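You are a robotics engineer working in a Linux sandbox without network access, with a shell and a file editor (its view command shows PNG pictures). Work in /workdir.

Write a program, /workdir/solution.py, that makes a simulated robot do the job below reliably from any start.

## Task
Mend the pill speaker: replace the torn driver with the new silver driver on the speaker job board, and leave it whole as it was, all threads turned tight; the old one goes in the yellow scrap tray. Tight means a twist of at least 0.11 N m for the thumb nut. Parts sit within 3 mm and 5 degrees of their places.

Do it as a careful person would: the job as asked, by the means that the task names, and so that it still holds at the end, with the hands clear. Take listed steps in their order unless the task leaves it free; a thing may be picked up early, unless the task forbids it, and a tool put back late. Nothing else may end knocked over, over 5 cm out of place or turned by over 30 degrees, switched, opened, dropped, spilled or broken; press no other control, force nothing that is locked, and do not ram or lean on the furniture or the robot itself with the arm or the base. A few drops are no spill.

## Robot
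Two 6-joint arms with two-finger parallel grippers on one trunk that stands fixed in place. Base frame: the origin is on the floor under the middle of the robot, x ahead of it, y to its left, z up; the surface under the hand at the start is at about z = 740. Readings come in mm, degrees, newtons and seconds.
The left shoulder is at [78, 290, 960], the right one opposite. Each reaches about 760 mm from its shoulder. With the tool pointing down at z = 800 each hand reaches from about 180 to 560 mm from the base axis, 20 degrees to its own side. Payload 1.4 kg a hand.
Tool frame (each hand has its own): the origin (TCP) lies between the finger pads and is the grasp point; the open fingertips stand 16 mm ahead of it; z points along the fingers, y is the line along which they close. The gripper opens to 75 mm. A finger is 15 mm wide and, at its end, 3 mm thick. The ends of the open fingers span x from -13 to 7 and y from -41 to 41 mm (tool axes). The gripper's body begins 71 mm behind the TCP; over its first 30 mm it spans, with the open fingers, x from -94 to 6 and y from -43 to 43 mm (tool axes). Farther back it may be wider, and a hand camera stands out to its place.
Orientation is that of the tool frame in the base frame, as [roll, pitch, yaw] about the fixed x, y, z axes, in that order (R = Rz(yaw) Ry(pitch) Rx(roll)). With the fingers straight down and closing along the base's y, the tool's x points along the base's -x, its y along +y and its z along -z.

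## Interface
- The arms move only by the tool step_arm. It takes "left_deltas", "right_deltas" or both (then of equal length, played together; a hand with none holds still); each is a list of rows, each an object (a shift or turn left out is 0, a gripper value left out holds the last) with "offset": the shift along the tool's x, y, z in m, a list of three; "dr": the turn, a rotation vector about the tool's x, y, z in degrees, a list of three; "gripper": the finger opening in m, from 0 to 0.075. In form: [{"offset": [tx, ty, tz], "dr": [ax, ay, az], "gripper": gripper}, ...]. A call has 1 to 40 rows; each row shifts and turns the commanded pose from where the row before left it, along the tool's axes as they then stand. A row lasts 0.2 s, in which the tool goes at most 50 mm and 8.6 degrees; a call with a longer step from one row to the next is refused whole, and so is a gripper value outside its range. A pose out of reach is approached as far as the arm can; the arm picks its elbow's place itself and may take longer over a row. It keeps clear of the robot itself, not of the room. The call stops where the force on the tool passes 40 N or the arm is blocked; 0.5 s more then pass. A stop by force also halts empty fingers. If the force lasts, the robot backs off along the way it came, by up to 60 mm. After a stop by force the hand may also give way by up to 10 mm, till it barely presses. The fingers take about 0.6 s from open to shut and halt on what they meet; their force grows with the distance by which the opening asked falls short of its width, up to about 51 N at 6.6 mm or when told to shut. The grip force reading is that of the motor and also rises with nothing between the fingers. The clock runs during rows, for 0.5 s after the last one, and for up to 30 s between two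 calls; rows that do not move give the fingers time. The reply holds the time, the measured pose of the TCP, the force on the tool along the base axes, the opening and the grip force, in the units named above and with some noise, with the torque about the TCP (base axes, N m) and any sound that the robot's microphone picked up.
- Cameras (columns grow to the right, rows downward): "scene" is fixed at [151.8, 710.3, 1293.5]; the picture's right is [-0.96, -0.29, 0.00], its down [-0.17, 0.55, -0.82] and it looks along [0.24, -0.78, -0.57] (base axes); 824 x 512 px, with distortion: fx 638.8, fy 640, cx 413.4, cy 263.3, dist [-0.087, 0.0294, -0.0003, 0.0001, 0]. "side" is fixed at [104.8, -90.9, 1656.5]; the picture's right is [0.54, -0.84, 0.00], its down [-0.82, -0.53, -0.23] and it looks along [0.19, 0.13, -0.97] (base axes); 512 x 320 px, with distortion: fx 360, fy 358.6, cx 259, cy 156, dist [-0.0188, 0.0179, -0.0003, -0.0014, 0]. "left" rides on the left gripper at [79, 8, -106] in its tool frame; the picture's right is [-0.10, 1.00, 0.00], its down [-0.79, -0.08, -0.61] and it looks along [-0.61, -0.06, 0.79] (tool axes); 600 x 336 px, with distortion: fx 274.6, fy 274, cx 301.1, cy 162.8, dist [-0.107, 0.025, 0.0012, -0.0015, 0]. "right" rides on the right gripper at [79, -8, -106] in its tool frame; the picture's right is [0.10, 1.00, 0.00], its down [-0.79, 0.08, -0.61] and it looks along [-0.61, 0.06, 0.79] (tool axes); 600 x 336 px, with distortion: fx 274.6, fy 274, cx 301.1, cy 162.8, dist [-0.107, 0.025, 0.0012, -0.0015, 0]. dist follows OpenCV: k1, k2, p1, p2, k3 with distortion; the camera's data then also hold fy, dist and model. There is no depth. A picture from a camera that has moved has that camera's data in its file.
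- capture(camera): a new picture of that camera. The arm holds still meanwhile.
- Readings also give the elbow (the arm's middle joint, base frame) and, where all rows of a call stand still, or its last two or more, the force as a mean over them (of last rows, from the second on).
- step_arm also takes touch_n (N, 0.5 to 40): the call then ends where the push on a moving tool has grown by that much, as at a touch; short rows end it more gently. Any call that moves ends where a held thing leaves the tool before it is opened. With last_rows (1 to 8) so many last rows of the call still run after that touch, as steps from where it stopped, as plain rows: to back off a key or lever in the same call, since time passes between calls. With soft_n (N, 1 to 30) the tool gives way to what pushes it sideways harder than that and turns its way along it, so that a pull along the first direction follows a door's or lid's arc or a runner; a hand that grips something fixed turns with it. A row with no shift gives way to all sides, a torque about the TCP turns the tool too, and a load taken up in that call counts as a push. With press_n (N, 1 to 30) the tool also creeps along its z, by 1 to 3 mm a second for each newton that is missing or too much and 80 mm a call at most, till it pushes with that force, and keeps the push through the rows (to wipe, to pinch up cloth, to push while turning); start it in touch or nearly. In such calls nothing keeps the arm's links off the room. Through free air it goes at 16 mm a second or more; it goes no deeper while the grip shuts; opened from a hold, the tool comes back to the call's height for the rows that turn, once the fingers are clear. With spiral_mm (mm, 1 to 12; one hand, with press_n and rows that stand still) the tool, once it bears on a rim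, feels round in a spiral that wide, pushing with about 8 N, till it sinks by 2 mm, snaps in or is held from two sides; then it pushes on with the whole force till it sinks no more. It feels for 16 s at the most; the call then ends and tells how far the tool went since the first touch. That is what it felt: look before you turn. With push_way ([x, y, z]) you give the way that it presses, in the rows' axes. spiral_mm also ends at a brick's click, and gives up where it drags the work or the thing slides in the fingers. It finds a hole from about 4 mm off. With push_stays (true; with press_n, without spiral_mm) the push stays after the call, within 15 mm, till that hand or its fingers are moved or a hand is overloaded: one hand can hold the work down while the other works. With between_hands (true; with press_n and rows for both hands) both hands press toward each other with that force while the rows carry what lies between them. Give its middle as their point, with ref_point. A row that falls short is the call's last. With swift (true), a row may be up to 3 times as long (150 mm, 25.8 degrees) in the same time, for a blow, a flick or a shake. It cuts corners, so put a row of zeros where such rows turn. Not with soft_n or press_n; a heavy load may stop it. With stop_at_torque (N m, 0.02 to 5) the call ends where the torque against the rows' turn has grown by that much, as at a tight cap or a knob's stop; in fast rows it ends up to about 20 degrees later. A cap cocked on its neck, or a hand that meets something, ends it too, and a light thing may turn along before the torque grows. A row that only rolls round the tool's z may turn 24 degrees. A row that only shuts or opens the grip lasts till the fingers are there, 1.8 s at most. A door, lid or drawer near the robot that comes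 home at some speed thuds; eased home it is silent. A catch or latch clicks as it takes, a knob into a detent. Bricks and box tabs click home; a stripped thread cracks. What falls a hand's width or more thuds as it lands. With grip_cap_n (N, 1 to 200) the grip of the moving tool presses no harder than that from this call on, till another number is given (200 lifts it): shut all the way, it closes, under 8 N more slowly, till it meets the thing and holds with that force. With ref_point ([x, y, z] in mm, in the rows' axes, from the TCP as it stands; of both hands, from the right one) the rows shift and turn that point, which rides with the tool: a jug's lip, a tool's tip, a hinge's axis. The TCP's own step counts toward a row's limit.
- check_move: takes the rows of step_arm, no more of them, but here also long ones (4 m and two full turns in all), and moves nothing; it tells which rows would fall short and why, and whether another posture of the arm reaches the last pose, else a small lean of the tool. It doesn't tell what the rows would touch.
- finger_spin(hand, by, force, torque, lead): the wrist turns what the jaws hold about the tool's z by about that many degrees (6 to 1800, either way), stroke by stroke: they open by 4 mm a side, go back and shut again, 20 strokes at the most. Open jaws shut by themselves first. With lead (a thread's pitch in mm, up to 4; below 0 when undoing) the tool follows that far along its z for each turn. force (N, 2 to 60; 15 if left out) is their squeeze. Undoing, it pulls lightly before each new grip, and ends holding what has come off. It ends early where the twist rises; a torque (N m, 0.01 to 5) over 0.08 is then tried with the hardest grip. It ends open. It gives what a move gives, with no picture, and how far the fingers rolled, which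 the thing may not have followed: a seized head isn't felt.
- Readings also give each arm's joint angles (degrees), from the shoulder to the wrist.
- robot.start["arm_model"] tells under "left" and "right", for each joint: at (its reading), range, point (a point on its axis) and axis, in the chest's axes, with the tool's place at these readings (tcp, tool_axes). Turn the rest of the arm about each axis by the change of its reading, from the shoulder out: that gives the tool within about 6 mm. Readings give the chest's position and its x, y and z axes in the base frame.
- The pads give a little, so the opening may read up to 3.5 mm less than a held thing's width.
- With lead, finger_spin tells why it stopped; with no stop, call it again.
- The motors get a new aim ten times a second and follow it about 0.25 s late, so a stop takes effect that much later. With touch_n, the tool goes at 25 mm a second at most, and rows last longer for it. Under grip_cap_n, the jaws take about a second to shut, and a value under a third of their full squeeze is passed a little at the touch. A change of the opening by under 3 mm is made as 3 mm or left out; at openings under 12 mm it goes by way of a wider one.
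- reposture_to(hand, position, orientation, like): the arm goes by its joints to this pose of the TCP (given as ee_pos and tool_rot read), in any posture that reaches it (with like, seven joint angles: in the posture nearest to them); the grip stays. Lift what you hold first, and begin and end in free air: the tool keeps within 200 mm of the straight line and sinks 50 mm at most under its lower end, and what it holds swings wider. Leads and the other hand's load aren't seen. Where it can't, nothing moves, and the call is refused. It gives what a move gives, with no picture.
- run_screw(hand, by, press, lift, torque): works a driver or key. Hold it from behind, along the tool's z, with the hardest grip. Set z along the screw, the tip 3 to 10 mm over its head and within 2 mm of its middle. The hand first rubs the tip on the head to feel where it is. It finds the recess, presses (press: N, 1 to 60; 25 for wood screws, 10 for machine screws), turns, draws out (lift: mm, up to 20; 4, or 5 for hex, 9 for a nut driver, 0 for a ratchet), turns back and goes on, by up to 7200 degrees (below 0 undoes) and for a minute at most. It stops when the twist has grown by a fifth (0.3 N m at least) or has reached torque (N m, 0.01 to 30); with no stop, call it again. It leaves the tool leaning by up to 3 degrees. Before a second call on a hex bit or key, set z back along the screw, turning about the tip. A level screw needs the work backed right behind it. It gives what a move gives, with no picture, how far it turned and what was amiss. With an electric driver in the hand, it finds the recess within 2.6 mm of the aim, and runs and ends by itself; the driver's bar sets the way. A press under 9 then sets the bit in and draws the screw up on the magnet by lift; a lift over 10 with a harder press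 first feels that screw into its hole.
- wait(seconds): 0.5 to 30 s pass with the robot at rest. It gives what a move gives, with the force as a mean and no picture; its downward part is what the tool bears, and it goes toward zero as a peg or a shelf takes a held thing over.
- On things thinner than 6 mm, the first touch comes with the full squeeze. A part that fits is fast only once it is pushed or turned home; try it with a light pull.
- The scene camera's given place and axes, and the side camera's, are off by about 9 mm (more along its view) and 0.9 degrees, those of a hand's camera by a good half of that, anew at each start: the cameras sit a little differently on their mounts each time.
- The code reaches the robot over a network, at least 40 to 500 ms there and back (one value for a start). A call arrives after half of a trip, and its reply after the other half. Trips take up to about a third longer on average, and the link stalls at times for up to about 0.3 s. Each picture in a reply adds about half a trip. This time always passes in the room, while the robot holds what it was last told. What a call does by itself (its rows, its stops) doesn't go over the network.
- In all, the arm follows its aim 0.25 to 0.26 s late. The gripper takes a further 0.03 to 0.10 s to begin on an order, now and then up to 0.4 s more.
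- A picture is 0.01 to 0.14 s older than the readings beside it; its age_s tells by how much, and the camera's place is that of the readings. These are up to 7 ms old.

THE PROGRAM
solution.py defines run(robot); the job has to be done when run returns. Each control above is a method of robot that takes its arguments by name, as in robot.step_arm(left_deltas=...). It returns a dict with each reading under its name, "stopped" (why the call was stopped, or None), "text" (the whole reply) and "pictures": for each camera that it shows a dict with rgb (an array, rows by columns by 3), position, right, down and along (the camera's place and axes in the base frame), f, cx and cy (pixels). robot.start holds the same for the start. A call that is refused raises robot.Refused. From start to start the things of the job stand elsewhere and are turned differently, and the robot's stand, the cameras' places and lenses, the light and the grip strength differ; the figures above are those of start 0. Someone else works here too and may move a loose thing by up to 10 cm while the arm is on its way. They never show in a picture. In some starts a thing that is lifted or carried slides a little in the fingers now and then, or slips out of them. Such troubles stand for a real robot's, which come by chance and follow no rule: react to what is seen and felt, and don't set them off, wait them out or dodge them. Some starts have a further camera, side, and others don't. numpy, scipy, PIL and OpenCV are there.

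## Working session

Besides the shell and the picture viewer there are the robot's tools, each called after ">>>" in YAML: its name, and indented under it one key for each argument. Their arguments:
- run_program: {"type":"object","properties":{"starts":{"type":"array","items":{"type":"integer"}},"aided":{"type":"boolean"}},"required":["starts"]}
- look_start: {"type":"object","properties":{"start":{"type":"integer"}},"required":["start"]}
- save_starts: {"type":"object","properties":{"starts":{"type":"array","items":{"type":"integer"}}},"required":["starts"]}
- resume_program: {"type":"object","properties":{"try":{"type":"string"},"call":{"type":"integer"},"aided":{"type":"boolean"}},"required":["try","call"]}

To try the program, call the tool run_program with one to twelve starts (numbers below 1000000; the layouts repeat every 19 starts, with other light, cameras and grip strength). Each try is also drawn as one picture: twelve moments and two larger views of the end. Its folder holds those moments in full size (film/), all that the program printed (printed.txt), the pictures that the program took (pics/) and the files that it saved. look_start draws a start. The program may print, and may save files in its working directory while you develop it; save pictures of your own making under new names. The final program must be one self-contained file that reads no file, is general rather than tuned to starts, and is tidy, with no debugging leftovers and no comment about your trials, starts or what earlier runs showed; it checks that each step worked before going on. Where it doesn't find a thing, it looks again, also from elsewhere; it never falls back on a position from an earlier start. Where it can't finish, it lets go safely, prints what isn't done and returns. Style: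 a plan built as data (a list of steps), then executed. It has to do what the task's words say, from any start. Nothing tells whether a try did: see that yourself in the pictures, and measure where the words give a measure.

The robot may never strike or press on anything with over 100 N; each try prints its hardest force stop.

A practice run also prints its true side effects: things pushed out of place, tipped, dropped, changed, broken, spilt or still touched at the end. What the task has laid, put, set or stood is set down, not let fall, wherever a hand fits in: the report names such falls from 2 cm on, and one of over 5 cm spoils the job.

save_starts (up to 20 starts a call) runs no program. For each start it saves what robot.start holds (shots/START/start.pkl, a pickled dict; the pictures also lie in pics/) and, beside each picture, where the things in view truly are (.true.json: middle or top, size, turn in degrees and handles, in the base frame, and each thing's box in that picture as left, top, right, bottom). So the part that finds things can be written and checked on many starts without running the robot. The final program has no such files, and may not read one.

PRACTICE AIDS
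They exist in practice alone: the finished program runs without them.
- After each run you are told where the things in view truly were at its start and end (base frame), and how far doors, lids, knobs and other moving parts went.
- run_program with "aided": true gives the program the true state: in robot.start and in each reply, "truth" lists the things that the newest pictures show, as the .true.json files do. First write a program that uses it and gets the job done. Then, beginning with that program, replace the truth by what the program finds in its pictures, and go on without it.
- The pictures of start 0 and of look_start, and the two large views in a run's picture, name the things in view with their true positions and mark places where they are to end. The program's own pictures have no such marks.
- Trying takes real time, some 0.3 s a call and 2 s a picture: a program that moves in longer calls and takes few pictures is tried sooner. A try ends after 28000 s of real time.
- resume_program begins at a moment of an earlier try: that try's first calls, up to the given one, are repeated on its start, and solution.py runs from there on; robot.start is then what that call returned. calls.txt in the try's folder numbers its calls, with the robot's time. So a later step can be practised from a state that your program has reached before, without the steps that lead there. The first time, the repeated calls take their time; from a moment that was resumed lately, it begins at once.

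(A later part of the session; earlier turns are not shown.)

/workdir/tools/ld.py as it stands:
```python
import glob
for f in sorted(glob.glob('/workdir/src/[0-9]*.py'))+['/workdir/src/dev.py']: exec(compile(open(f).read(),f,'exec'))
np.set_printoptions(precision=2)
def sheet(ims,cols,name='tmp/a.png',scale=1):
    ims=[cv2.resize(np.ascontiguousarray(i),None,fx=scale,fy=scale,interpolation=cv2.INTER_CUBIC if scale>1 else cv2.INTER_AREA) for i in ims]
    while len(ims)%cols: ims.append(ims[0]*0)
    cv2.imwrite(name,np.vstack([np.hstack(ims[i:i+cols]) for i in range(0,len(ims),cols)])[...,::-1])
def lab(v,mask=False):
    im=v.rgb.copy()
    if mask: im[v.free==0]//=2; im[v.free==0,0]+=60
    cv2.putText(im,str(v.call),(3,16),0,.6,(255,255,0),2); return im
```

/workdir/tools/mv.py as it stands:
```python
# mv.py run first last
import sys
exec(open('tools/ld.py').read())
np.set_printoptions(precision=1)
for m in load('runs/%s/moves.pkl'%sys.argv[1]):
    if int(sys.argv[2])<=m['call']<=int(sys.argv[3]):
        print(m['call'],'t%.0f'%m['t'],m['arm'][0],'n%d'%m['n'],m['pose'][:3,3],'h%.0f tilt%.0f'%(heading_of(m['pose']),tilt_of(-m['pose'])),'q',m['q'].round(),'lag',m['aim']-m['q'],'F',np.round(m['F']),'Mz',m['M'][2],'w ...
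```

```bash
cd /workdir && cut -c1-220 runs/071_start35/log.txt | grep -v "[lr] .* nut  \[" | head -50; python tools/mv.py 070_start23 466 490 | cut -c1-230; python tools/mv.py 070_start23 540 552 | cut -c1-230
```

```text
==== s14 call 440 t 924 cpu 1
# screw the second thumb nut tight
  reallot c440 t924
    -> 20 cpu 0.0
  screw c440 t924 second nut
  start_nut c440 t924 second nut
  pick c440 t924 second nut left ease 20
      c448 l second nut (held)  [457.  322.9 747.7] -0.0 d [ 0.1  0.6 -0.  -0.  -0.  -0. ] ag 0.88
  insert c449 t940 left [-92.8   0.   48. ] -113
      c451 l second nut (held)  [456.4  75.2 823.6] -22.8 d [-0.   0.1 -1.3 -0.  -0.   0. ] ag 0.80
      c451 l speaker  [448.5 143.6 748.5] 90.0 d [ 0.2 -1.9 -0.5  0.  -0.  -0.2] ag 0.83
      c456 l second nut (held)  [448.8  50.6 807.2] -22.6 d [ 0.  -0.   0.1 -0.   0.  -0. ] ag 0.76
   ! 494 step_arm stopped in row 9 (left hand): the torque grew by the amount asked; the commanded pose is now the measured one ['stopped in row 9 (left hand): the torque grew by the amount asked; the commanded pose is n
   ! 507 step_arm stopped in row 6 (left hand): the torque grew by the amount asked; the commanded pose is now the measured one ['stopped in row 6 (left hand): the torque grew by the amount asked; the commanded pose is n
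  search c515 t1107 speaker
    -> True cpu 0.8 [445.9 142.4 749.6] 89
    T: housing [447.0, 137.0, 776.0] -90.0 0; silv [447.0, 185.0, 775.0] -90.0 0; silv [448.0, 89.0, 775.0] -90.0 0; gasket [448.0, 138.0, 787.0] -90.0 0; plate [448.0, 138.0, 796.0] -90.0 0; nut [478.0, 380.0, 754.0] -5
==== end call 518 t 1112 cpu 4
466 t1020 l n15 [285.5  62.7 812.4] h61 tilt1 q [ 38.  24. 116.  43.  91. 100.] lag [ 0.4 -1.5  0.6 -0.5  0.3  1.2] F [ 5. -2. -2.] Mz -0.04 w 35.9 screw/swing_back/stroke 
468 t1022 l n1 [286.6  61.7 812.6] h62 tilt1 q [ 38.  24. 116.  43.  91. 101.] lag [ 0.3 -1.5  0.6 -0.3  0.2  0.6] F [ 5. -1.  0.] Mz -0.09 w 19.9 screw/grip 
469 t1025 l n38 [286.   62.1 812.4] h35 tilt0 q [ 38.  27. 110.  45.  90.  74.] lag [0. 0. 0. 0. 0. 0.] F [ 1. -1.  1.] Mz -0.11 w 19.9 screw/stroke stopped in row 7 (left hand): the torque grew by the amount asked; the commanded 
470 t1026 l n2 [286.3  62.9 811.8] h33 tilt1 q [ 38.  28. 110.  46.  91.  72.] lag [ 0.4  2.8  0.2 -0.9  2.  -2.1] F [-3.  4.  9.] Mz 0.19 w 19.9 screw/tighten 
471 t1028 l n2 [286.4  63.1 811.7] h32 tilt1 q [ 39.  28. 109.  46.  91.  70.] lag [ 0.4  3.   0.1 -0.9  3.  -2.3] F [-4.  2. 10.] Mz 0.23 w 19.9 screw/tighten 
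472 t1029 l n2 [286.5  62.9 811.7] h30 tilt1 q [ 39.  29. 109.  46.  91.  69.] lag [ 0.4  2.9  0.2 -1.2  3.  -2.4] F [-4.  3. 10.] Mz 0.25 w 19.9 screw/tighten 
473 t1030 l n2 [286.5  62.8 811.7] h28 tilt1 q [ 39.  29. 108.  47.  91.  67.] lag [ 0.4  2.9  0.3 -1.4  2.9 -2.5] F [-3.  1. 10.] Mz 0.25 w 19.9 screw/tighten 
474 t1031 l n2 [286.5  62.7 811.5] h27 tilt2 q [ 39.  30. 107.  48.  91.  66.] lag [ 0.5  2.8  0.4 -1.7  2.9 -2.6] F [-2.  2. 10.] Mz 0.25 w 19.9 screw/tighten 
475 t1032 l n2 [286.3  63.  811.4] h26 tilt2 q [ 39.  30. 107.  48.  91.  65.] lag [ 0.5  3.3 -0.4 -1.1  2.8 -2.7] F [-3.  2. 11.] Mz 0.24 w 19.9 screw/tighten 
476 t1034 l n2 [286.4  62.8 811.4] h24 tilt2 q [ 39.  30. 106.  48.  91.  63.] lag [ 0.5  3.   0.1 -1.5  2.9 -2.3] F [-3.  4.  9.] Mz 0.26 w 19.9 screw/tighten 
477 t1035 l n2 [286.4  62.8 811.2] h22 tilt2 q [ 39.  31. 106.  48.  91.  61.] lag [ 0.5  3.1 -0.1 -1.5  2.9 -2.3] F [-3.  4.  9.] Mz 0.22 w 19.9 screw/tighten 
478 t1036 l n4 [285.6  62.  811.9] h22 tilt2 q [ 39.  30. 106.  48.  90.  62.] lag [ 0.1 -0.2 -0.2  0.   0.2  0.1] F [0. 1. 1.] Mz -0.06 w 19.9 screw/tighten 
479 t1040 l n15 [286.4  60.2 814. ] h63 tilt0 q [ 38.  24. 116.  43.  90. 101.] lag [ 0.2 -1.1  0.4 -0.5  0.2 -0.3] F [ 4. -2. -1.] Mz -0.05 w 35.9 screw/swing_back/stroke 
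481 t1042 l n1 [285.8  61.1 814.2] h63 tilt0 q [ 38.  23. 116.  43.  90. 101.] lag [ 0.3 -0.9  0.1 -0.4  0.3 -0.3] F [ 4. -3. -0.] Mz -0.11 w 19.6 screw/grip 
482 t1044 l n38 [286.3  63.2 814. ] h48 tilt0 q [ 38.  25. 113.  44.  90.  86.] lag [0. 0. 0. 0. 0. 0.] F [ 1. -1. -1.] Mz -0.28 w 18.4 screw/stroke stopped in row 6 (left hand): the torque grew by the amount asked; the commanded 
483 t1045 l n2 [285.8  63.2 813.5] h47 tilt1 q [ 38.  26. 113.  45.  91.  86.] lag [ 0.2  3.   0.1 -0.4  2.1 -3.5] F [-3.  3.  8.] Mz 0.25 w 18.6 screw/tighten 
484 t1046 l n2 [286.3  63.2 813.4] h47 tilt1 q [ 38.  26. 112.  46.  91.  85.] lag [ 0.4  2.9  0.2 -0.7  3.1 -3.6] F [-4.  3.  9.] Mz 0.28 w 18.6 screw/tighten 
485 t1048 l n4 [285.4  62.1 813.7] h47 tilt1 q [ 38.  26. 112.  46.  90.  86.] lag [ 0.1 -0.2 -0.2  0.1  0.3 -0.4] F [ 3. -0.  1.] Mz -0.21 w 18.6 screw/tighten 
486 t1050 l n5 [286.1  61.5 813.9] h49 tilt1 q [ 38.  26. 112.  46.  90.  87.] lag [ 0.  -0.3 -0.1  0.  -0.  -1.3] F [ 1. -0. -1.] Mz -0.05 w 29.5 screw/let_go 
487 t1051 l n4 [286.1  61.7 835.1] h50 tilt2 q [ 38.  24. 110.  50.  90.  88.] lag [ 0.  -1.1 -1.1  0.8 -0.  -1.5] F [ 0.  0. -3.] Mz -0.04 w 29.5 let_go/rise 
488 t1052 l n2 [287.3  61.3 858.1] h51 tilt1 q [ 38.  21. 108.  55.  90.  89.] lag [ 0.1 -0.8 -1.   0.9  0.  -1.5] F [ 1. -0. -2.] Mz -0.07 w 41.5 let_go/rise 
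490 t1057 l n16 [258.4 172.2 918.4] h-32 tilt0 q [ 32.   6. 112.  65.  90.  -0.] lag [-0.4 -0.8  0.9  0.1 -0.6 -0.6] F [ 2. -3.  1.] Mz 0.02 w 74.5 vantage/travel/cross 
541 t1186 l n1 [292.8 250.5 811.9] h96 tilt1 q [  3.   7. 139.  36.  91.  99.] lag [ 0.3 -0.5  0.3  0.1  0.3  0.3] F [2. 1. 1.] Mz -0.05 w 18.6 screw/grip 
542 t1192 l n38 [299.5 250.6 812.8] h38 tilt1 q [  5.  15. 128.  38.  91.  44.] lag [0. 0. 0. 0. 0. 0.] F [ 0.  0. -1.] Mz -0.06 w 18.4 screw/stroke stopped in row 14 (left hand): the torque grew by the amount asked; the commanded
543 t1193 l n2 [300.3 251.3 812. ] h37 tilt1 q [  6.  16. 128.  39.  91.  43.] lag [ 0.7  1.6  0.5 -1.9  1.3 -2.3] F [-3.  3.  8.] Mz 0.27 w 18.4 screw/tighten 
544 t1194 l n2 [300.5 251.5 811.8] h35 tilt1 q [  6.  16. 127.  39.  91.  41.] lag [ 0.7  2.   0.2 -2.   2.1 -2.6] F [-3.  2.  9.] Mz 0.27 w 18.4 screw/tighten 
545 t1196 l n2 [300.6 251.6 811.8] h34 tilt0 q [  6.  17. 126.  40.  91.  40.] lag [ 0.7  1.9  0.3 -2.2  2.2 -2.4] F [-4.  1.  9.] Mz 0.31 w 18.4 screw/tighten 
546 t1197 l n4 [300.1 251.5 811.8] h34 tilt0 q [  6.  17. 126.  40.  91.  40.] lag [ 0.2 -0.2 -0.2  0.   0.2  0. ] F [-1. -0. -1.] Mz -0.06 w 18.4 screw/tighten 
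547 t1199 l n5 [300.3 251.3 811.8] h35 tilt0 q [  6.  17. 126.  40.  91.  41.] lag [ 0.1 -0.2 -0.2  0.2  0.  -0.3] F [ 0. -0.  0.] Mz -0.06 w 29.5 screw/let_go 
548 t1200 l n4 [301.3 251.2 834.1] h35 tilt0 q [  6.  14. 124.  45.  91.  41.] lag [ 0.1 -0.9 -0.7  0.6 -0.  -0.4] F [ 0. -0. -2.] Mz 0.01 w 29.5 let_go/rise 
549 t1202 l n2 [302.  251.4 857.5] h35 tilt0 q [  6.  11. 121.  50.  91.  41.] lag [ 0.2 -0.6 -0.5  0.2  0.1 -0.4] F [-0. -1. -2.] Mz -0.02 w 41.5 let_go/rise 
551 t1206 l n13 [262.9 173.9 916.6] h-31 tilt0 q [ 31.   7. 112.  64.  90.  -0.] lag [ 0.3 -0.7 -0.9  0.5 -0.4 -0.6] F [ 0.  0. -2.] Mz -0.01 w 74.5 vantage/travel/cross 
```

>>> resume_program:
  try: "067_start20"
  call: 386
  aided: true

```text
start 20: the program ran to its end; ended at 1440 s after 280 calls; force stops 0; side effects: none; picture: runs/072_start20/film.png
truly, at the start (base frame, mm): pill speaker housing middle [526.0, 89.0, 776.0], turned -63.0 degrees; silver driver middle [494.0, 327.0, 762.0], turned -148.0 degrees; pill speaker grille middle [526.0, 89.0, 790.0], turned -63.0 degrees; yellow scrap tray top [521.0, -138.0, 753.0], turned 90.0 degrees; parts rest middle [368.0, 98.0, 756.0], turned -90.0 degrees; speaker job board middle [463.0, 97.0, 744.0], turned -90.0 degrees; solder reel middle [331.0, -290.0, 754.0], turned -85.0 degrees; scrap tray middle [521.0, -138.0, 759.0], turned -90.0 degrees; solder reel middle [331.0, -376.0, 754.0], turned -94.0 degrees
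truly, at the end (base frame, mm): pill speaker housing middle [497.0, 182.0, 776.0], turned -108.0 degrees; silver driver middle [512.0, 227.0, 775.0], turned 162.0 degrees; silver driver middle [482.0, 136.0, 775.0], turned -108.0 degrees; driver gasket middle [497.0, 182.0, 787.0], turned -108.0 degrees; clamp plate middle [498.0, 182.0, 796.0], turned -108.0 degrees; thumb nut middle [526.0, 270.0, 799.0], turned -54.0 degrees; thumb nut middle [467.0, 93.0, 799.0], turned -3.0 degrees; pill speaker grille middle [454.0, -13.0, 768.0], turned -165.0 degrees; torn driver middle [520.0, -128.0, 766.0], turned 2.0 degrees; yellow scrap tray top [522.0, -138.0, 753.0], turned 90.0 degrees; speaker job board middle [463.0, 97.0, 744.0], turned -90.0 degrees; parts rest middle [368.0, 98.0, 756.0], turned -90.0 degrees; solder reel middle [331.0, -290.0, 754.0], turned -85.0 degrees; solder reel middle [331.0, -376.0, 754.0], turned -94.0 degrees; flux tin middle [331.0, -460.0, 755.0], turned -90.0 degrees; scrap tray middle [522.0, -138.0, 759.0], turned -90.0 degrees
DONE call 666 t 1439.6
```

```bash
cd /workdir && cut -c1-200 runs/072_start20/log.txt | grep -v "[lr] .* nut  \[" | head -90
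```

```text
==== s12 call 386 t 747 cpu 1
# put the gasket back
  reallot c386 t747
    -> 20 cpu 0.0
  fit c386 t747 gasket
  pick c386 t747 gasket left ease 9
      c388 l gasket  [413.7 261.4 748.7] 89.6 d [ 0.5  0.2 -0.3 -0.5 -0.   0.1] ag 0.83
      c391 l gasket  [412.9 260.9 748.7] 89.5 d [-0.8 -0.6  0.  -0.2  0.  -0.1] ag 0.78
      c394 l gasket (held)  [410.1 260.  749.8] 89.9 d [-0.2 -1.5  1.1  0.1  0.4  0.3] ag 0.81
  insert c395 t766 left [ 0.   0.  35.7] 0
      c397 l gasket (held)  [445.1 204.1 826.5] 74.3 d [ 0.1  0.  -0.   0.5  0.2  0.1] ag 0.56
      c397 l speaker  [502.  177.6 747.1] 73.8 d [-0.6 -1.  -1.9 -0.3  0.2 -0.5] ag 0.74
      c403 l gasket (held)  [502.7 178.2 805.5] 73.8 d [ 0.1  0.6 -1.1 -0.6  0.3 -0.1] ag 0.73
      c405 wiggle 0.0 dz 0.9 h 3.7
      c406 wiggle 0.8 dz -1.5 h 2.2
      c407 wiggle 1.4 dz -0.3 h 1.9
      c408 wiggle 2.0 dz -0.0 h 1.9
      c409 wiggle 1.2 dz 0.1 h 2.1
      c414 l gasket  [500.5 177.8 786.7] 73.7 d [-1.6  0.1  3.9 -1.5 -1.  -0. ] ag 0.84
    T: housing [502.0, 177.0, 776.0] -106.0 0; silv [515.0, 223.0, 775.0] 164.0 0; silv [490.0, 131.0, 775.0] -106.0 0; gasket [502.0, 177.0, 789.0] -106.0 3; plate [342.0, 272.0, 755.0] -91.0 0; nut 
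  fit c414 t815 gasket
  pick c414 t815 gasket left ease 20
      c416 l gasket  [501.8 178.3 787. ] 73.7 d [ 1.2  0.5  0.3 -0.1  0.   0. ] ag 0.79
      c419 l gasket  [500.4 177.1 786.9] 73.8 d [-1.4 -1.2 -0.1  0.1 -0.   0. ] ag 0.82
      c422 l gasket (held)  [500.3 177.3 786.6] 73.9 d [-0.6 -1.1 -0.5  0.1 -0.1  0.1] ag 0.73
  insert c423 t828 left [ 0.   0.  35.7] 0
      c425 l gasket (held)  [444.6 206.2 821.8] 74.0 d [0.5 0.  1.  0.2 0.3 0.2] ag 0.61
      c425 l speaker  [502.3 179.5 747.8] 74.7 d [ 0.3  2.  -1.2 -0.2  0.1  0.9] ag 0.71
      c433 l gasket (held)  [502.  180.7 803.1] 74.6 d [ 0.2  0.9 -2.2 -0.7 -0.  -0.1] ag 0.78
      c435 wiggle 0.0 dz 2.2 h 20.1
      c436 wiggle 1.2 dz -1.0 h 19.1
      c437 wiggle 2.2 dz 0.0 h 19.1
      c439 wiggle 3.2 dz -0.3 h 18.9
      c442 l gasket (held)  [443.8 206.5 825.2] 74.8 d [-0.  -0.7  2.  -1.2  0.8  0.2] ag 0.59
      c442 l speaker  [502.8 179.6 747.9] 74.8 d [ 0.5  0.1 -1.1 -0.2  0.1  0.1] ag 0.75
      c448 l gasket (held)  [502.7 180.2 804.7] 74.7 d [-0.1  0.6 -1.8  0.   0.  -0.2] ag 0.73
      c450 wiggle 0.0 dz 2.4 h 20.1
      c451 wiggle 1.2 dz -1.3 h 18.8
      c452 wiggle 2.2 dz -0.5 h 18.3
      c453 wiggle 3.2 dz -8.0 h 10.3
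      c454 wiggle 0.0 dz -3.8 h 6.5
      c455 wiggle 0.0 dz -0.5 h 6.0
      c456 wiggle 1.2 dz -4.1 h 2.0
      c457 wiggle 0.0 dz 0.7 h 2.7
      c458 wiggle 0.8 dz -1.7 h 1.0
      c459 wiggle 1.4 dz -0.1 h 0.9
      c460 wiggle 2.0 dz 0.2 h 1.1
      c461 wiggle 1.2 dz -0.1 h 1.0
      c466 l gasket  [500.6 182.  787.6] 74.8 d [-2.3  2.3  3.9 -0.7 -0.8  0.1] ag 0.91
    T: housing [501.0, 178.0, 776.0] -105.0 0; silv [514.0, 224.0, 775.0] 165.0 0; silv [489.0, 132.0, 775.0] -105.0 0; gasket [501.0, 179.0, 789.0] -105.0 1; plate [342.0, 272.0, 755.0] -91.0 0; nut 
  fit c466 t955 gasket
  pick c466 t955 gasket left ease 20
      c468 l gasket  [500.3 181.  787.3] 74.6 d [-0.3 -1.  -0.2 -0.2  0.  -0.2] ag 0.95
      c471 l gasket  [499.9 180.2 787.1] 74.6 d [-0.4 -0.8 -0.3  0.  -0.   0. ] ag 0.82
      c474 l gasket (held)  [500.6 180.1 786.2] 74.6 d [-0.4 -0.4 -0.9  0.4  0.1  0. ] ag 0.81
  insert c475 t968 left [ 0.   0.  35.7] 0
      c477 l gasket (held)  [444.2 205.1 822.3] 74.8 d [ 0.1 -1.1  0.9  0.5 -0.2  0.1] ag 0.60
      c477 l speaker  [501.  180.4 747.6] 74.7 d [-1.8  0.8 -1.4 -0.3  0.1 -0. ] ag 0.72
      c485 l gasket (held)  [501.9 180.6 806.3] 74.6 d [ 0.1  1.  -1.7  0.   0.4 -0.1] ag 0.71
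      c487 wiggle 0.0 dz 0.8 h 3.0
      c488 wiggle 0.8 dz -1.2 h 1.8
      c489 wiggle 1.4 dz 0.0 h 1.8
      c490 wiggle 2.0 dz -0.1 h 1.7
      c491 wiggle 1.2 dz -1.8 h -0.1
      c496 l gasket  [499.9 180.9 785.8] 74.9 d [-1.1  0.4  2.5 -2.  -0.8  0.2] ag 0.90
    T: housing [501.0, 178.0, 776.0] -105.0 0; silv [513.0, 224.0, 775.0] 165.0 0; silv [488.0, 132.0, 775.0] -105.0 0; gasket [500.0, 178.0, 787.0] -105.0 0; plate [342.0, 272.0, 755.0] -91.0 0; nut 
==== s13 call 496 t 1021 cpu 17
# put the clamp plate back
  reallot c496 t1021
    -> 20 cpu 0.0
  fit c496 t1021 plate
  pick c496 t1021 plate left ease 20
      c498 l plate  [341.3 276.3 748.7] 89.4 d [ 1.   1.7 -0.3  0.1 -0.1  0.3] ag 0.64
      c500 l plate  [341.2 275.1 748.2] 89.3 d [-0.1 -1.2 -0.5  0.1 -0.1 -0.1] ag 0.73
      c503 l plate (held)  [340.5 276.9 748.2] 89.4 d [-0.6 -0.1 -0.6  0.5 -0.1 -0.1] ag 0.70
  insert c504 t1033 left [ 0.   0.  40.7] 0
      c506 l plate (held)  [531.8 172.8 831.2] 74.6 d [ 0.1 -0.  -0.1 -0.4 -0.2 -0.2] ag 0.70
      c506 l speaker  [500.2 178.4 748.5] 74.9 d [-0.8 -2.  -0.5 -0.  -0.2  0.2] ag 0.59
      c510 l plate (held)  [500.3 178.3 808.7] 75.0 d [ 0.   0.   0.  -0.  -0.2 -0.1] ag 0.69
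      c512 wiggle 0.0 dz 0.6 h 12.7
      c513 wiggle 1.2 dz 0.2 h 12.9
      c514 wiggle 2.2 dz 0.2 h 13.0
      c515 wiggle 3.2 dz -0.6 h 12.4
      c518 l plate (held)  [531.4 171.2 832.1] 75.0 d [ 0.   0.1  0.   0.1 -0.1  0.1] ag 0.70
      c518 l speaker  [500.4 178.9 749.6] 75.0 d [ 0.2  0.5  0.6  0.1 -0.2  0.1] ag 0.58
      c522 l plate (held)  [499.8 179.1 802.9] 75.8 d [ 0.1 -0.2 -4.6 -0.8 -2.2  0.8] ag 0.66
      c524 wiggle 0.0 dz 0.2 h 4.4
      c525 wiggle 0.8 dz 0.2 h 4.6
      c526 wiggle 1.4 dz -0.0 h 4.6
      c527 wiggle 2.0 dz 0.2 h 4.7
```

>>> resume_program:
  try: "067_start29"
  call: 732
  aided: true

```text
start 29: the program ran to its end; ended at 1563 s after 18 calls; force stops 0; side effects: none; picture: runs/073_start29/film.png
truly, at the start (base frame, mm): pill speaker housing middle [416.0, 349.0, 776.0], turned -94.0 degrees; silver driver middle [577.0, 414.0, 762.0], turned -157.0 degrees; pill speaker grille middle [416.0, 349.0, 790.0], turned -94.0 degrees; yellow scrap tray top [558.0, 112.0, 753.0], turned -45.0 degrees; parts rest middle [369.0, 158.0, 756.0], turned -89.0 degrees; speaker job board middle [464.0, 159.0, 744.0], turned -89.0 degrees; solder reel middle [331.0, -240.0, 754.0], turned -85.0 degrees; scrap tray middle [558.0, 112.0, 759.0], turned 135.0 degrees; solder reel middle [331.0, -326.0, 754.0], turned -94.0 degrees
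truly, at the end (base frame, mm): pill speaker housing middle [417.0, 322.0, 776.0], turned -96.0 degrees; silver driver middle [422.0, 370.0, 775.0], turned -6.0 degrees; pill speaker grille middle [417.0, 322.0, 790.0], turned -96.0 degrees; torn driver middle [557.0, 108.0, 766.0], turned -165.0 degrees; yellow scrap tray top [558.0, 112.0, 753.0], turned -45.0 degrees; solder reel middle [331.0, -326.0, 754.0], turned -94.0 degrees; flux tin middle [331.0, -410.0, 755.0], turned -90.0 degrees; solder reel middle [331.0, -240.0, 754.0], turned -85.0 degrees; parts rest middle [370.0, 159.0, 756.0], turned -89.0 degrees; speaker job board middle [464.0, 159.0, 744.0], turned -89.0 degrees; wooden caddy middle [571.0, -330.0, 762.0], turned -90.0 degrees; scrap tray middle [558.0, 112.0, 759.0], turned 135.0 degrees
DONE call 750 t 1562.9
```

```bash
cd /workdir && cut -c1-200 runs/072_start20/log.txt | grep -v "[lr] .* nut  \[" | sed -n 90,140p; cut -c1-220 runs/073_start29/log.txt | head -30; cat src/70_job.py
```

```text
      c527 wiggle 2.0 dz 0.2 h 4.7
      c528 wiggle 1.2 dz -0.2 h 4.6
      c533 l plate  [496.  179.3 789. ] 74.8 d [-4.2  0.4 -1.3 -1.3 -0.1 -0.2] ag 0.44
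    T: housing [501.0, 178.0, 776.0] -105.0 0; silv [513.0, 225.0, 775.0] 165.0 0; silv [488.0, 132.0, 775.0] -105.0 0; gasket [500.0, 179.0, 787.0] -105.0 0; plate [499.0, 178.0, 804.0] -105.0 4; nut
==== s14 call 533 t 1116 cpu 24
# screw the second thumb nut tight
  reallot c533 t1116
    -> 20 cpu 0.0
  screw c533 t1116 second nut
  start_nut c533 t1116 second nut
  pick c533 t1116 second nut left ease 20
      c542 l second nut (held)  [534.6 384.7 747.7] -0.8 d [ 0.  -2.4 -0.  -0.  -0.   0. ] ag 0.84
  insert c543 t1134 left [-92.8   0.   48. ] -92
      c545 l second nut (held)  [478.8 112.  824.2] -17.2 d [-0.3  0.  -0.7  0.  -0.  -0. ] ag 0.64
      c545 l speaker  [497.5 179.2 749.4] 75.6 d [-2.9  0.2  0.4 -0.1  0.   0.6] ag 0.46
      c551 l second nut (held)  [473.4  89.2 809.7] -16.5 d [ 0.2 -0.   0.5  0.   0.  -0. ] ag 0.88
   ! 585 step_arm stopped in row 35 (left hand): the torque grew by the amount asked; the commanded pose is now the measured one ['stopped in row 35 (left hand): the torque grew by the amount asked; t
  search c592 t1268 speaker
    -> True cpu 0.6 [493.5 180.1 748.9] 73
    T: housing [497.0, 177.0, 776.0] -107.0 0; silv [511.0, 223.0, 775.0] 163.0 0; silv [483.0, 131.0, 775.0] -107.0 0; gasket [497.0, 178.0, 787.0] -107.0 0; plate [498.0, 177.0, 796.0] -107.0 0; nut
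==== s15 call 595 t 1272 cpu 26
# screw the first thumb nut tight
  reallot c595 t1272
    -> 20 cpu 0.0
  screw c595 t1272 first nut
  start_nut c595 t1272 first nut
  pick c595 t1272 first nut left ease 20
      c603 l first nut (held)  [573.3 343.9 747.8] -0.8 d [ 0.1 -0.7 -0.  -0.  -0.   0. ] ag 0.80
  insert c604 t1288 left [92.8  0.  48. ] -67
      c606 l first nut (held)  [515.1 291.7 822.7] 5.7 d [-0.1  0.1 -0.8 -0.  -0.   0. ] ag 0.88
      c606 l speaker  [499.3 178.  749. ] 73.3 d [ 5.7 -2.1  0.  -0.   0.   0.5] ag 0.64
      c613 l first nut (held)  [525.7 266.7 806.5] 6.7 d [ 0.1  0.  -0.6 -0.   0.  -0. ] ag 0.80
   ! 651 step_arm stopped in row 4 (left hand): the torque grew by the amount asked; the commanded pose is now the measured one ['stopped in row 4 (left hand): the torque grew by the amount asked; the
  search c661 t1431 speaker
    -> True cpu 1.2 [496.3 182.8 748.7] 70
    T: housing [497.0, 182.0, 776.0] -108.0 0; silv [512.0, 227.0, 775.0] 162.0 0; silv [482.0, 136.0, 775.0] -108.0 0; gasket [497.0, 182.0, 787.0] -108.0 0; plate [498.0, 182.0, 796.0] -108.0 0; nut
==== end call 666 t 1440 cpu 29
==== s17 call 732 t 1525 cpu 2
# stand the speaker where it was
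  pick c732 t1525 speaker left ease 20
      c734 l speaker  [373.7   5.8 748.6] 60.3 d [ 0.1 -0.6 -0.4 -0.2 -0.1 -0.1] ag 0.00
      c737 l speaker  [373.4   6.1 748.4] 60.2 d [-0.3  0.3 -0.6 -0.1 -0.  -0.1] ag 0.00
  put c741 t1542 left [414.7 348.4 749. ] 86
      c749 l speaker  [415.5 322.8 749.1] 84.1 d [ -1.2 -16.7   0.1  -0.1   0.1  -0.6] ag 0.00
    T: housing [417.0, 322.0, 776.0] -96.0 0; silv [422.0, 370.0, 775.0] -6.0 0; grille [417.0, 322.0, 790.0] -96.0 0
==== s18 call 749 t 1559 cpu 2
# take the hands clear
==== end call 750 t 1563 cpu 2


# ---------------------------------------------------------------- the job

class Job(Hands):
    """The steps. Each goes on from whatever state it finds, so that it can be tried again."""

    def learn_cameras(self):
        for arm in self.arms:
            if arm.mount is arm.given_mount:
                self.learn_camera(arm)
                self.park(arm)

    def get_ready(self):
        """Have the speaker at a good place, and both arms calibrated."""
        if self.origin is None:
            self.origin = self.speaker.pose
        if self.place is None or effort(self.place, self.speaker.pose[None])[0] > 0.45:
            place = self.choose_place()
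            if effort(place, self.speaker.pose[None])[0] > 0.05:
                self.carry_speaker(place)
            self.place = self.speaker.pose
        first, second = sorted(self.arms, key=lambda arm: not arm.learned)
        if not second.learned:
            self.learn_arms((first, VIEWPOINTS[:5]), (second, VIEWPOINTS), (first, VIEWPOINTS[4:]))
            self.place = self.speaker.pose
            self.survey()
        if self.reallot() < -10:
            self.place = None
            raise Trouble("there is no room for the parts")

    def take_out(self, part):
        if part.seated or self.housed(part):
            self.get_ready()
            if part.seated and part is self.grille:
                arm = self.pull_grille()
            elif part.seated and part.round:
                arm = self.unscrew(part)
            else:
                way = self.resting_place(part, self.takers(part), self.givers(part))
                if way is None:
                    raise Trouble(f"there is no room for the {part.name}")
                self.pick(part, way)
                arm = way.arm
            self.set_aside(arm)

    def in_tray(self, part):
        return not part.seated and (abs(placed(inv(self.tray.pose), part.pose[:3, 3])[:2]) < [34, 27]).all()

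    def scrap(self, part):
        if not self.in_tray(part):
            if part.seated:
                self.get_ready()
            way = self.fetch(part)
            self.put(way.arm, way.pose, self.tray)
        if not self.in_tray(part):
            raise Trouble(f"the {part.name} isn't in the tray")

    def put_in(self, part):
        self.get_ready()
        if part.round:
            self.screw(part)
        elif not part.seated:
            for leeway in (1.9, 1.9, 1.9, 3.5):     # one that rides on a rim is put in anew
                if not (part.seated or self.sits(part, leeway)):
                    self.fit(part)
            part.seated = True
            self.settle(part)
        if part is self.grille:
            self.press_home()

    def put_back(self):
        """Stand the speaker where it was found, or as near to that as there is room."""
        places, room = self.spots(self.speaker, self.blocks(self.speaker))
        places = np.vstack([self.origin[None], places[effort(self.origin, places) < 1.5]])
        free = self.room(placed_all(places, self.speaker.spine()[0]), self.blocks(self.speaker)) > 32
        costs = effort(self.origin, places) + 9 * ~(free & (self.carries(places)[1] > -10))
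        if effort(self.origin, self.speaker.pose[None])[0] > costs.min() + 0.3:
            self.carry_speaker(places[costs.argmin()])

    def stand_clear(self):
        for arm in self.arms:
            self.park(arm)

    def free_hands(self):
        """Set down what the hands still hold, and take them off the work."""
        for arm in self.arms:
            part = arm.part
            arm.load[:] = 0
            arm.reset()
            if part is not None:
                arm.grip(0, part.force)
                if arm.width < part.across - 6:
                    part.pose, part.held, arm.part = self.where(part), None, None
                else:
                    arm.load[2] = part.weight
            elif not arm.parked:
                arm.grip(min(75, arm.width + 14))
        for arm in self.arms:
            if arm.pose[2, 3] < GRILLE_TOP + 25:
                arm.rise(25 if arm.part else GRILLE_TOP + 30 - arm.pose[2, 3], free=False)
        for arm in self.arms:
            if arm.part is not None:
                self.set_aside(arm)

    def regroup(self):
        """After a trouble: free the hands, and see anew where everything is."""
        self.free_hands()
        if self.origin is not None:
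            for part in self.loose():
                if part is not self.tray:
                    self.search(part)
            self.survey()

    def attempt(self, action, *arguments, tries=6):
        for count in range(tries):
            try:
                if count:
                    self.regroup()
                action(self, *arguments)
                return True
            except (Trouble, self.robot.Refused, ValueError, cv2.error) as trouble:
                print(f"    trouble: {trouble}")
        return False


PLAN = [
    ("find where the cameras sit on the hands", Job.learn_cameras),
    ("find the speaker", Job.find_speaker),
    ("find the board, the tray and the new driver", Job.survey),
    ("bring the speaker within reach of both arms", Job.get_ready),
    ("pull the grille off", Job.take_out, "grille"),
    ("unscrew the first thumb nut", Job.take_out, "first nut"),
    ("unscrew the second thumb nut", Job.take_out, "second nut"),
    ("take the clamp plate out", Job.take_out, "plate"),
    ("take the gasket out", Job.take_out, "gasket"),
    ("see which driver is torn", Job.tell_drivers_apart),
    ("put the torn driver into the scrap tray", Job.scrap, "torn driver"),
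    ("put the new driver in", Job.put_in, "new driver"),
    ("put the gasket back", Job.put_in, "gasket"),
    ("put the clamp plate back", Job.put_in, "plate"),
    ("screw the second thumb nut tight", Job.put_in, "second nut"),
    ("screw the first thumb nut tight", Job.put_in, "first nut"),
    ("press the grille on", Job.put_in, "grille"),
    ("stand the speaker where it was", Job.put_back),
    ("take the hands clear", Job.stand_clear),
]


def run(robot):
    job = Job(robot)
    for index, (words, action, *names) in enumerate(PLAN):
        print(words)
        if not job.attempt(action, *[job.parts[name] for name in names]):
            job.attempt(Job.free_hands, tries=1)
            job.attempt(Job.stand_clear, tries=1)
            print("not done: " + "; ".join(step[0] for step in PLAN[index:]))
            return
    print("the speaker is mended")
```

>>> resume_program:
  try: "067_start36"
  call: 312
  aided: true

```text
start 36: the program ran to its end; ended at 1540 s after 376 calls; force stops 0; side effects: none; picture: runs/074_start36/film.png
truly, at the start (base frame, mm): pill speaker housing middle [469.0, -21.0, 776.0], turned -104.0 degrees; silver driver middle [468.0, 266.0, 762.0], turned -127.0 degrees; pill speaker grille middle [469.0, -21.0, 790.0], turned -104.0 degrees; yellow scrap tray top [469.0, -231.0, 753.0], turned 91.0 degrees; parts rest middle [312.0, 3.0, 756.0], turned -89.0 degrees; speaker job board middle [407.0, 4.0, 744.0], turned -89.0 degrees; scrap tray middle [469.0, -231.0, 759.0], turned -89.0 degrees; solder reel middle [281.0, -390.0, 754.0], turned -85.0 degrees; solder reel middle [281.0, -476.0, 754.0], turned -94.0 degrees
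truly, at the end (base frame, mm): pill speaker housing middle [466.0, -16.0, 776.0], turned -104.0 degrees; silver driver middle [478.0, 30.0, 775.0], turned -14.0 degrees; pill speaker grille middle [466.0, -16.0, 790.0], turned -104.0 degrees; torn driver middle [465.0, -224.0, 766.0], turned -89.0 degrees; yellow scrap tray top [470.0, -231.0, 753.0], turned 91.0 degrees; solder reel middle [281.0, -390.0, 754.0], turned -85.0 degrees; solder reel middle [281.0, -476.0, 754.0], turned -94.0 degrees; scrap tray middle [470.0, -231.0, 759.0], turned -89.0 degrees; flux tin middle [281.0, -560.0, 755.0], turned -90.0 degrees; wooden caddy middle [521.0, -480.0, 762.0], turned -90.0 degrees; parts rest middle [312.0, 2.0, 756.0], turned -89.0 degrees; speaker job board middle [407.0, 3.0, 744.0], turned -89.0 degrees
    trouble: the left arm is held back
DONE call 688 t 1540.3
```

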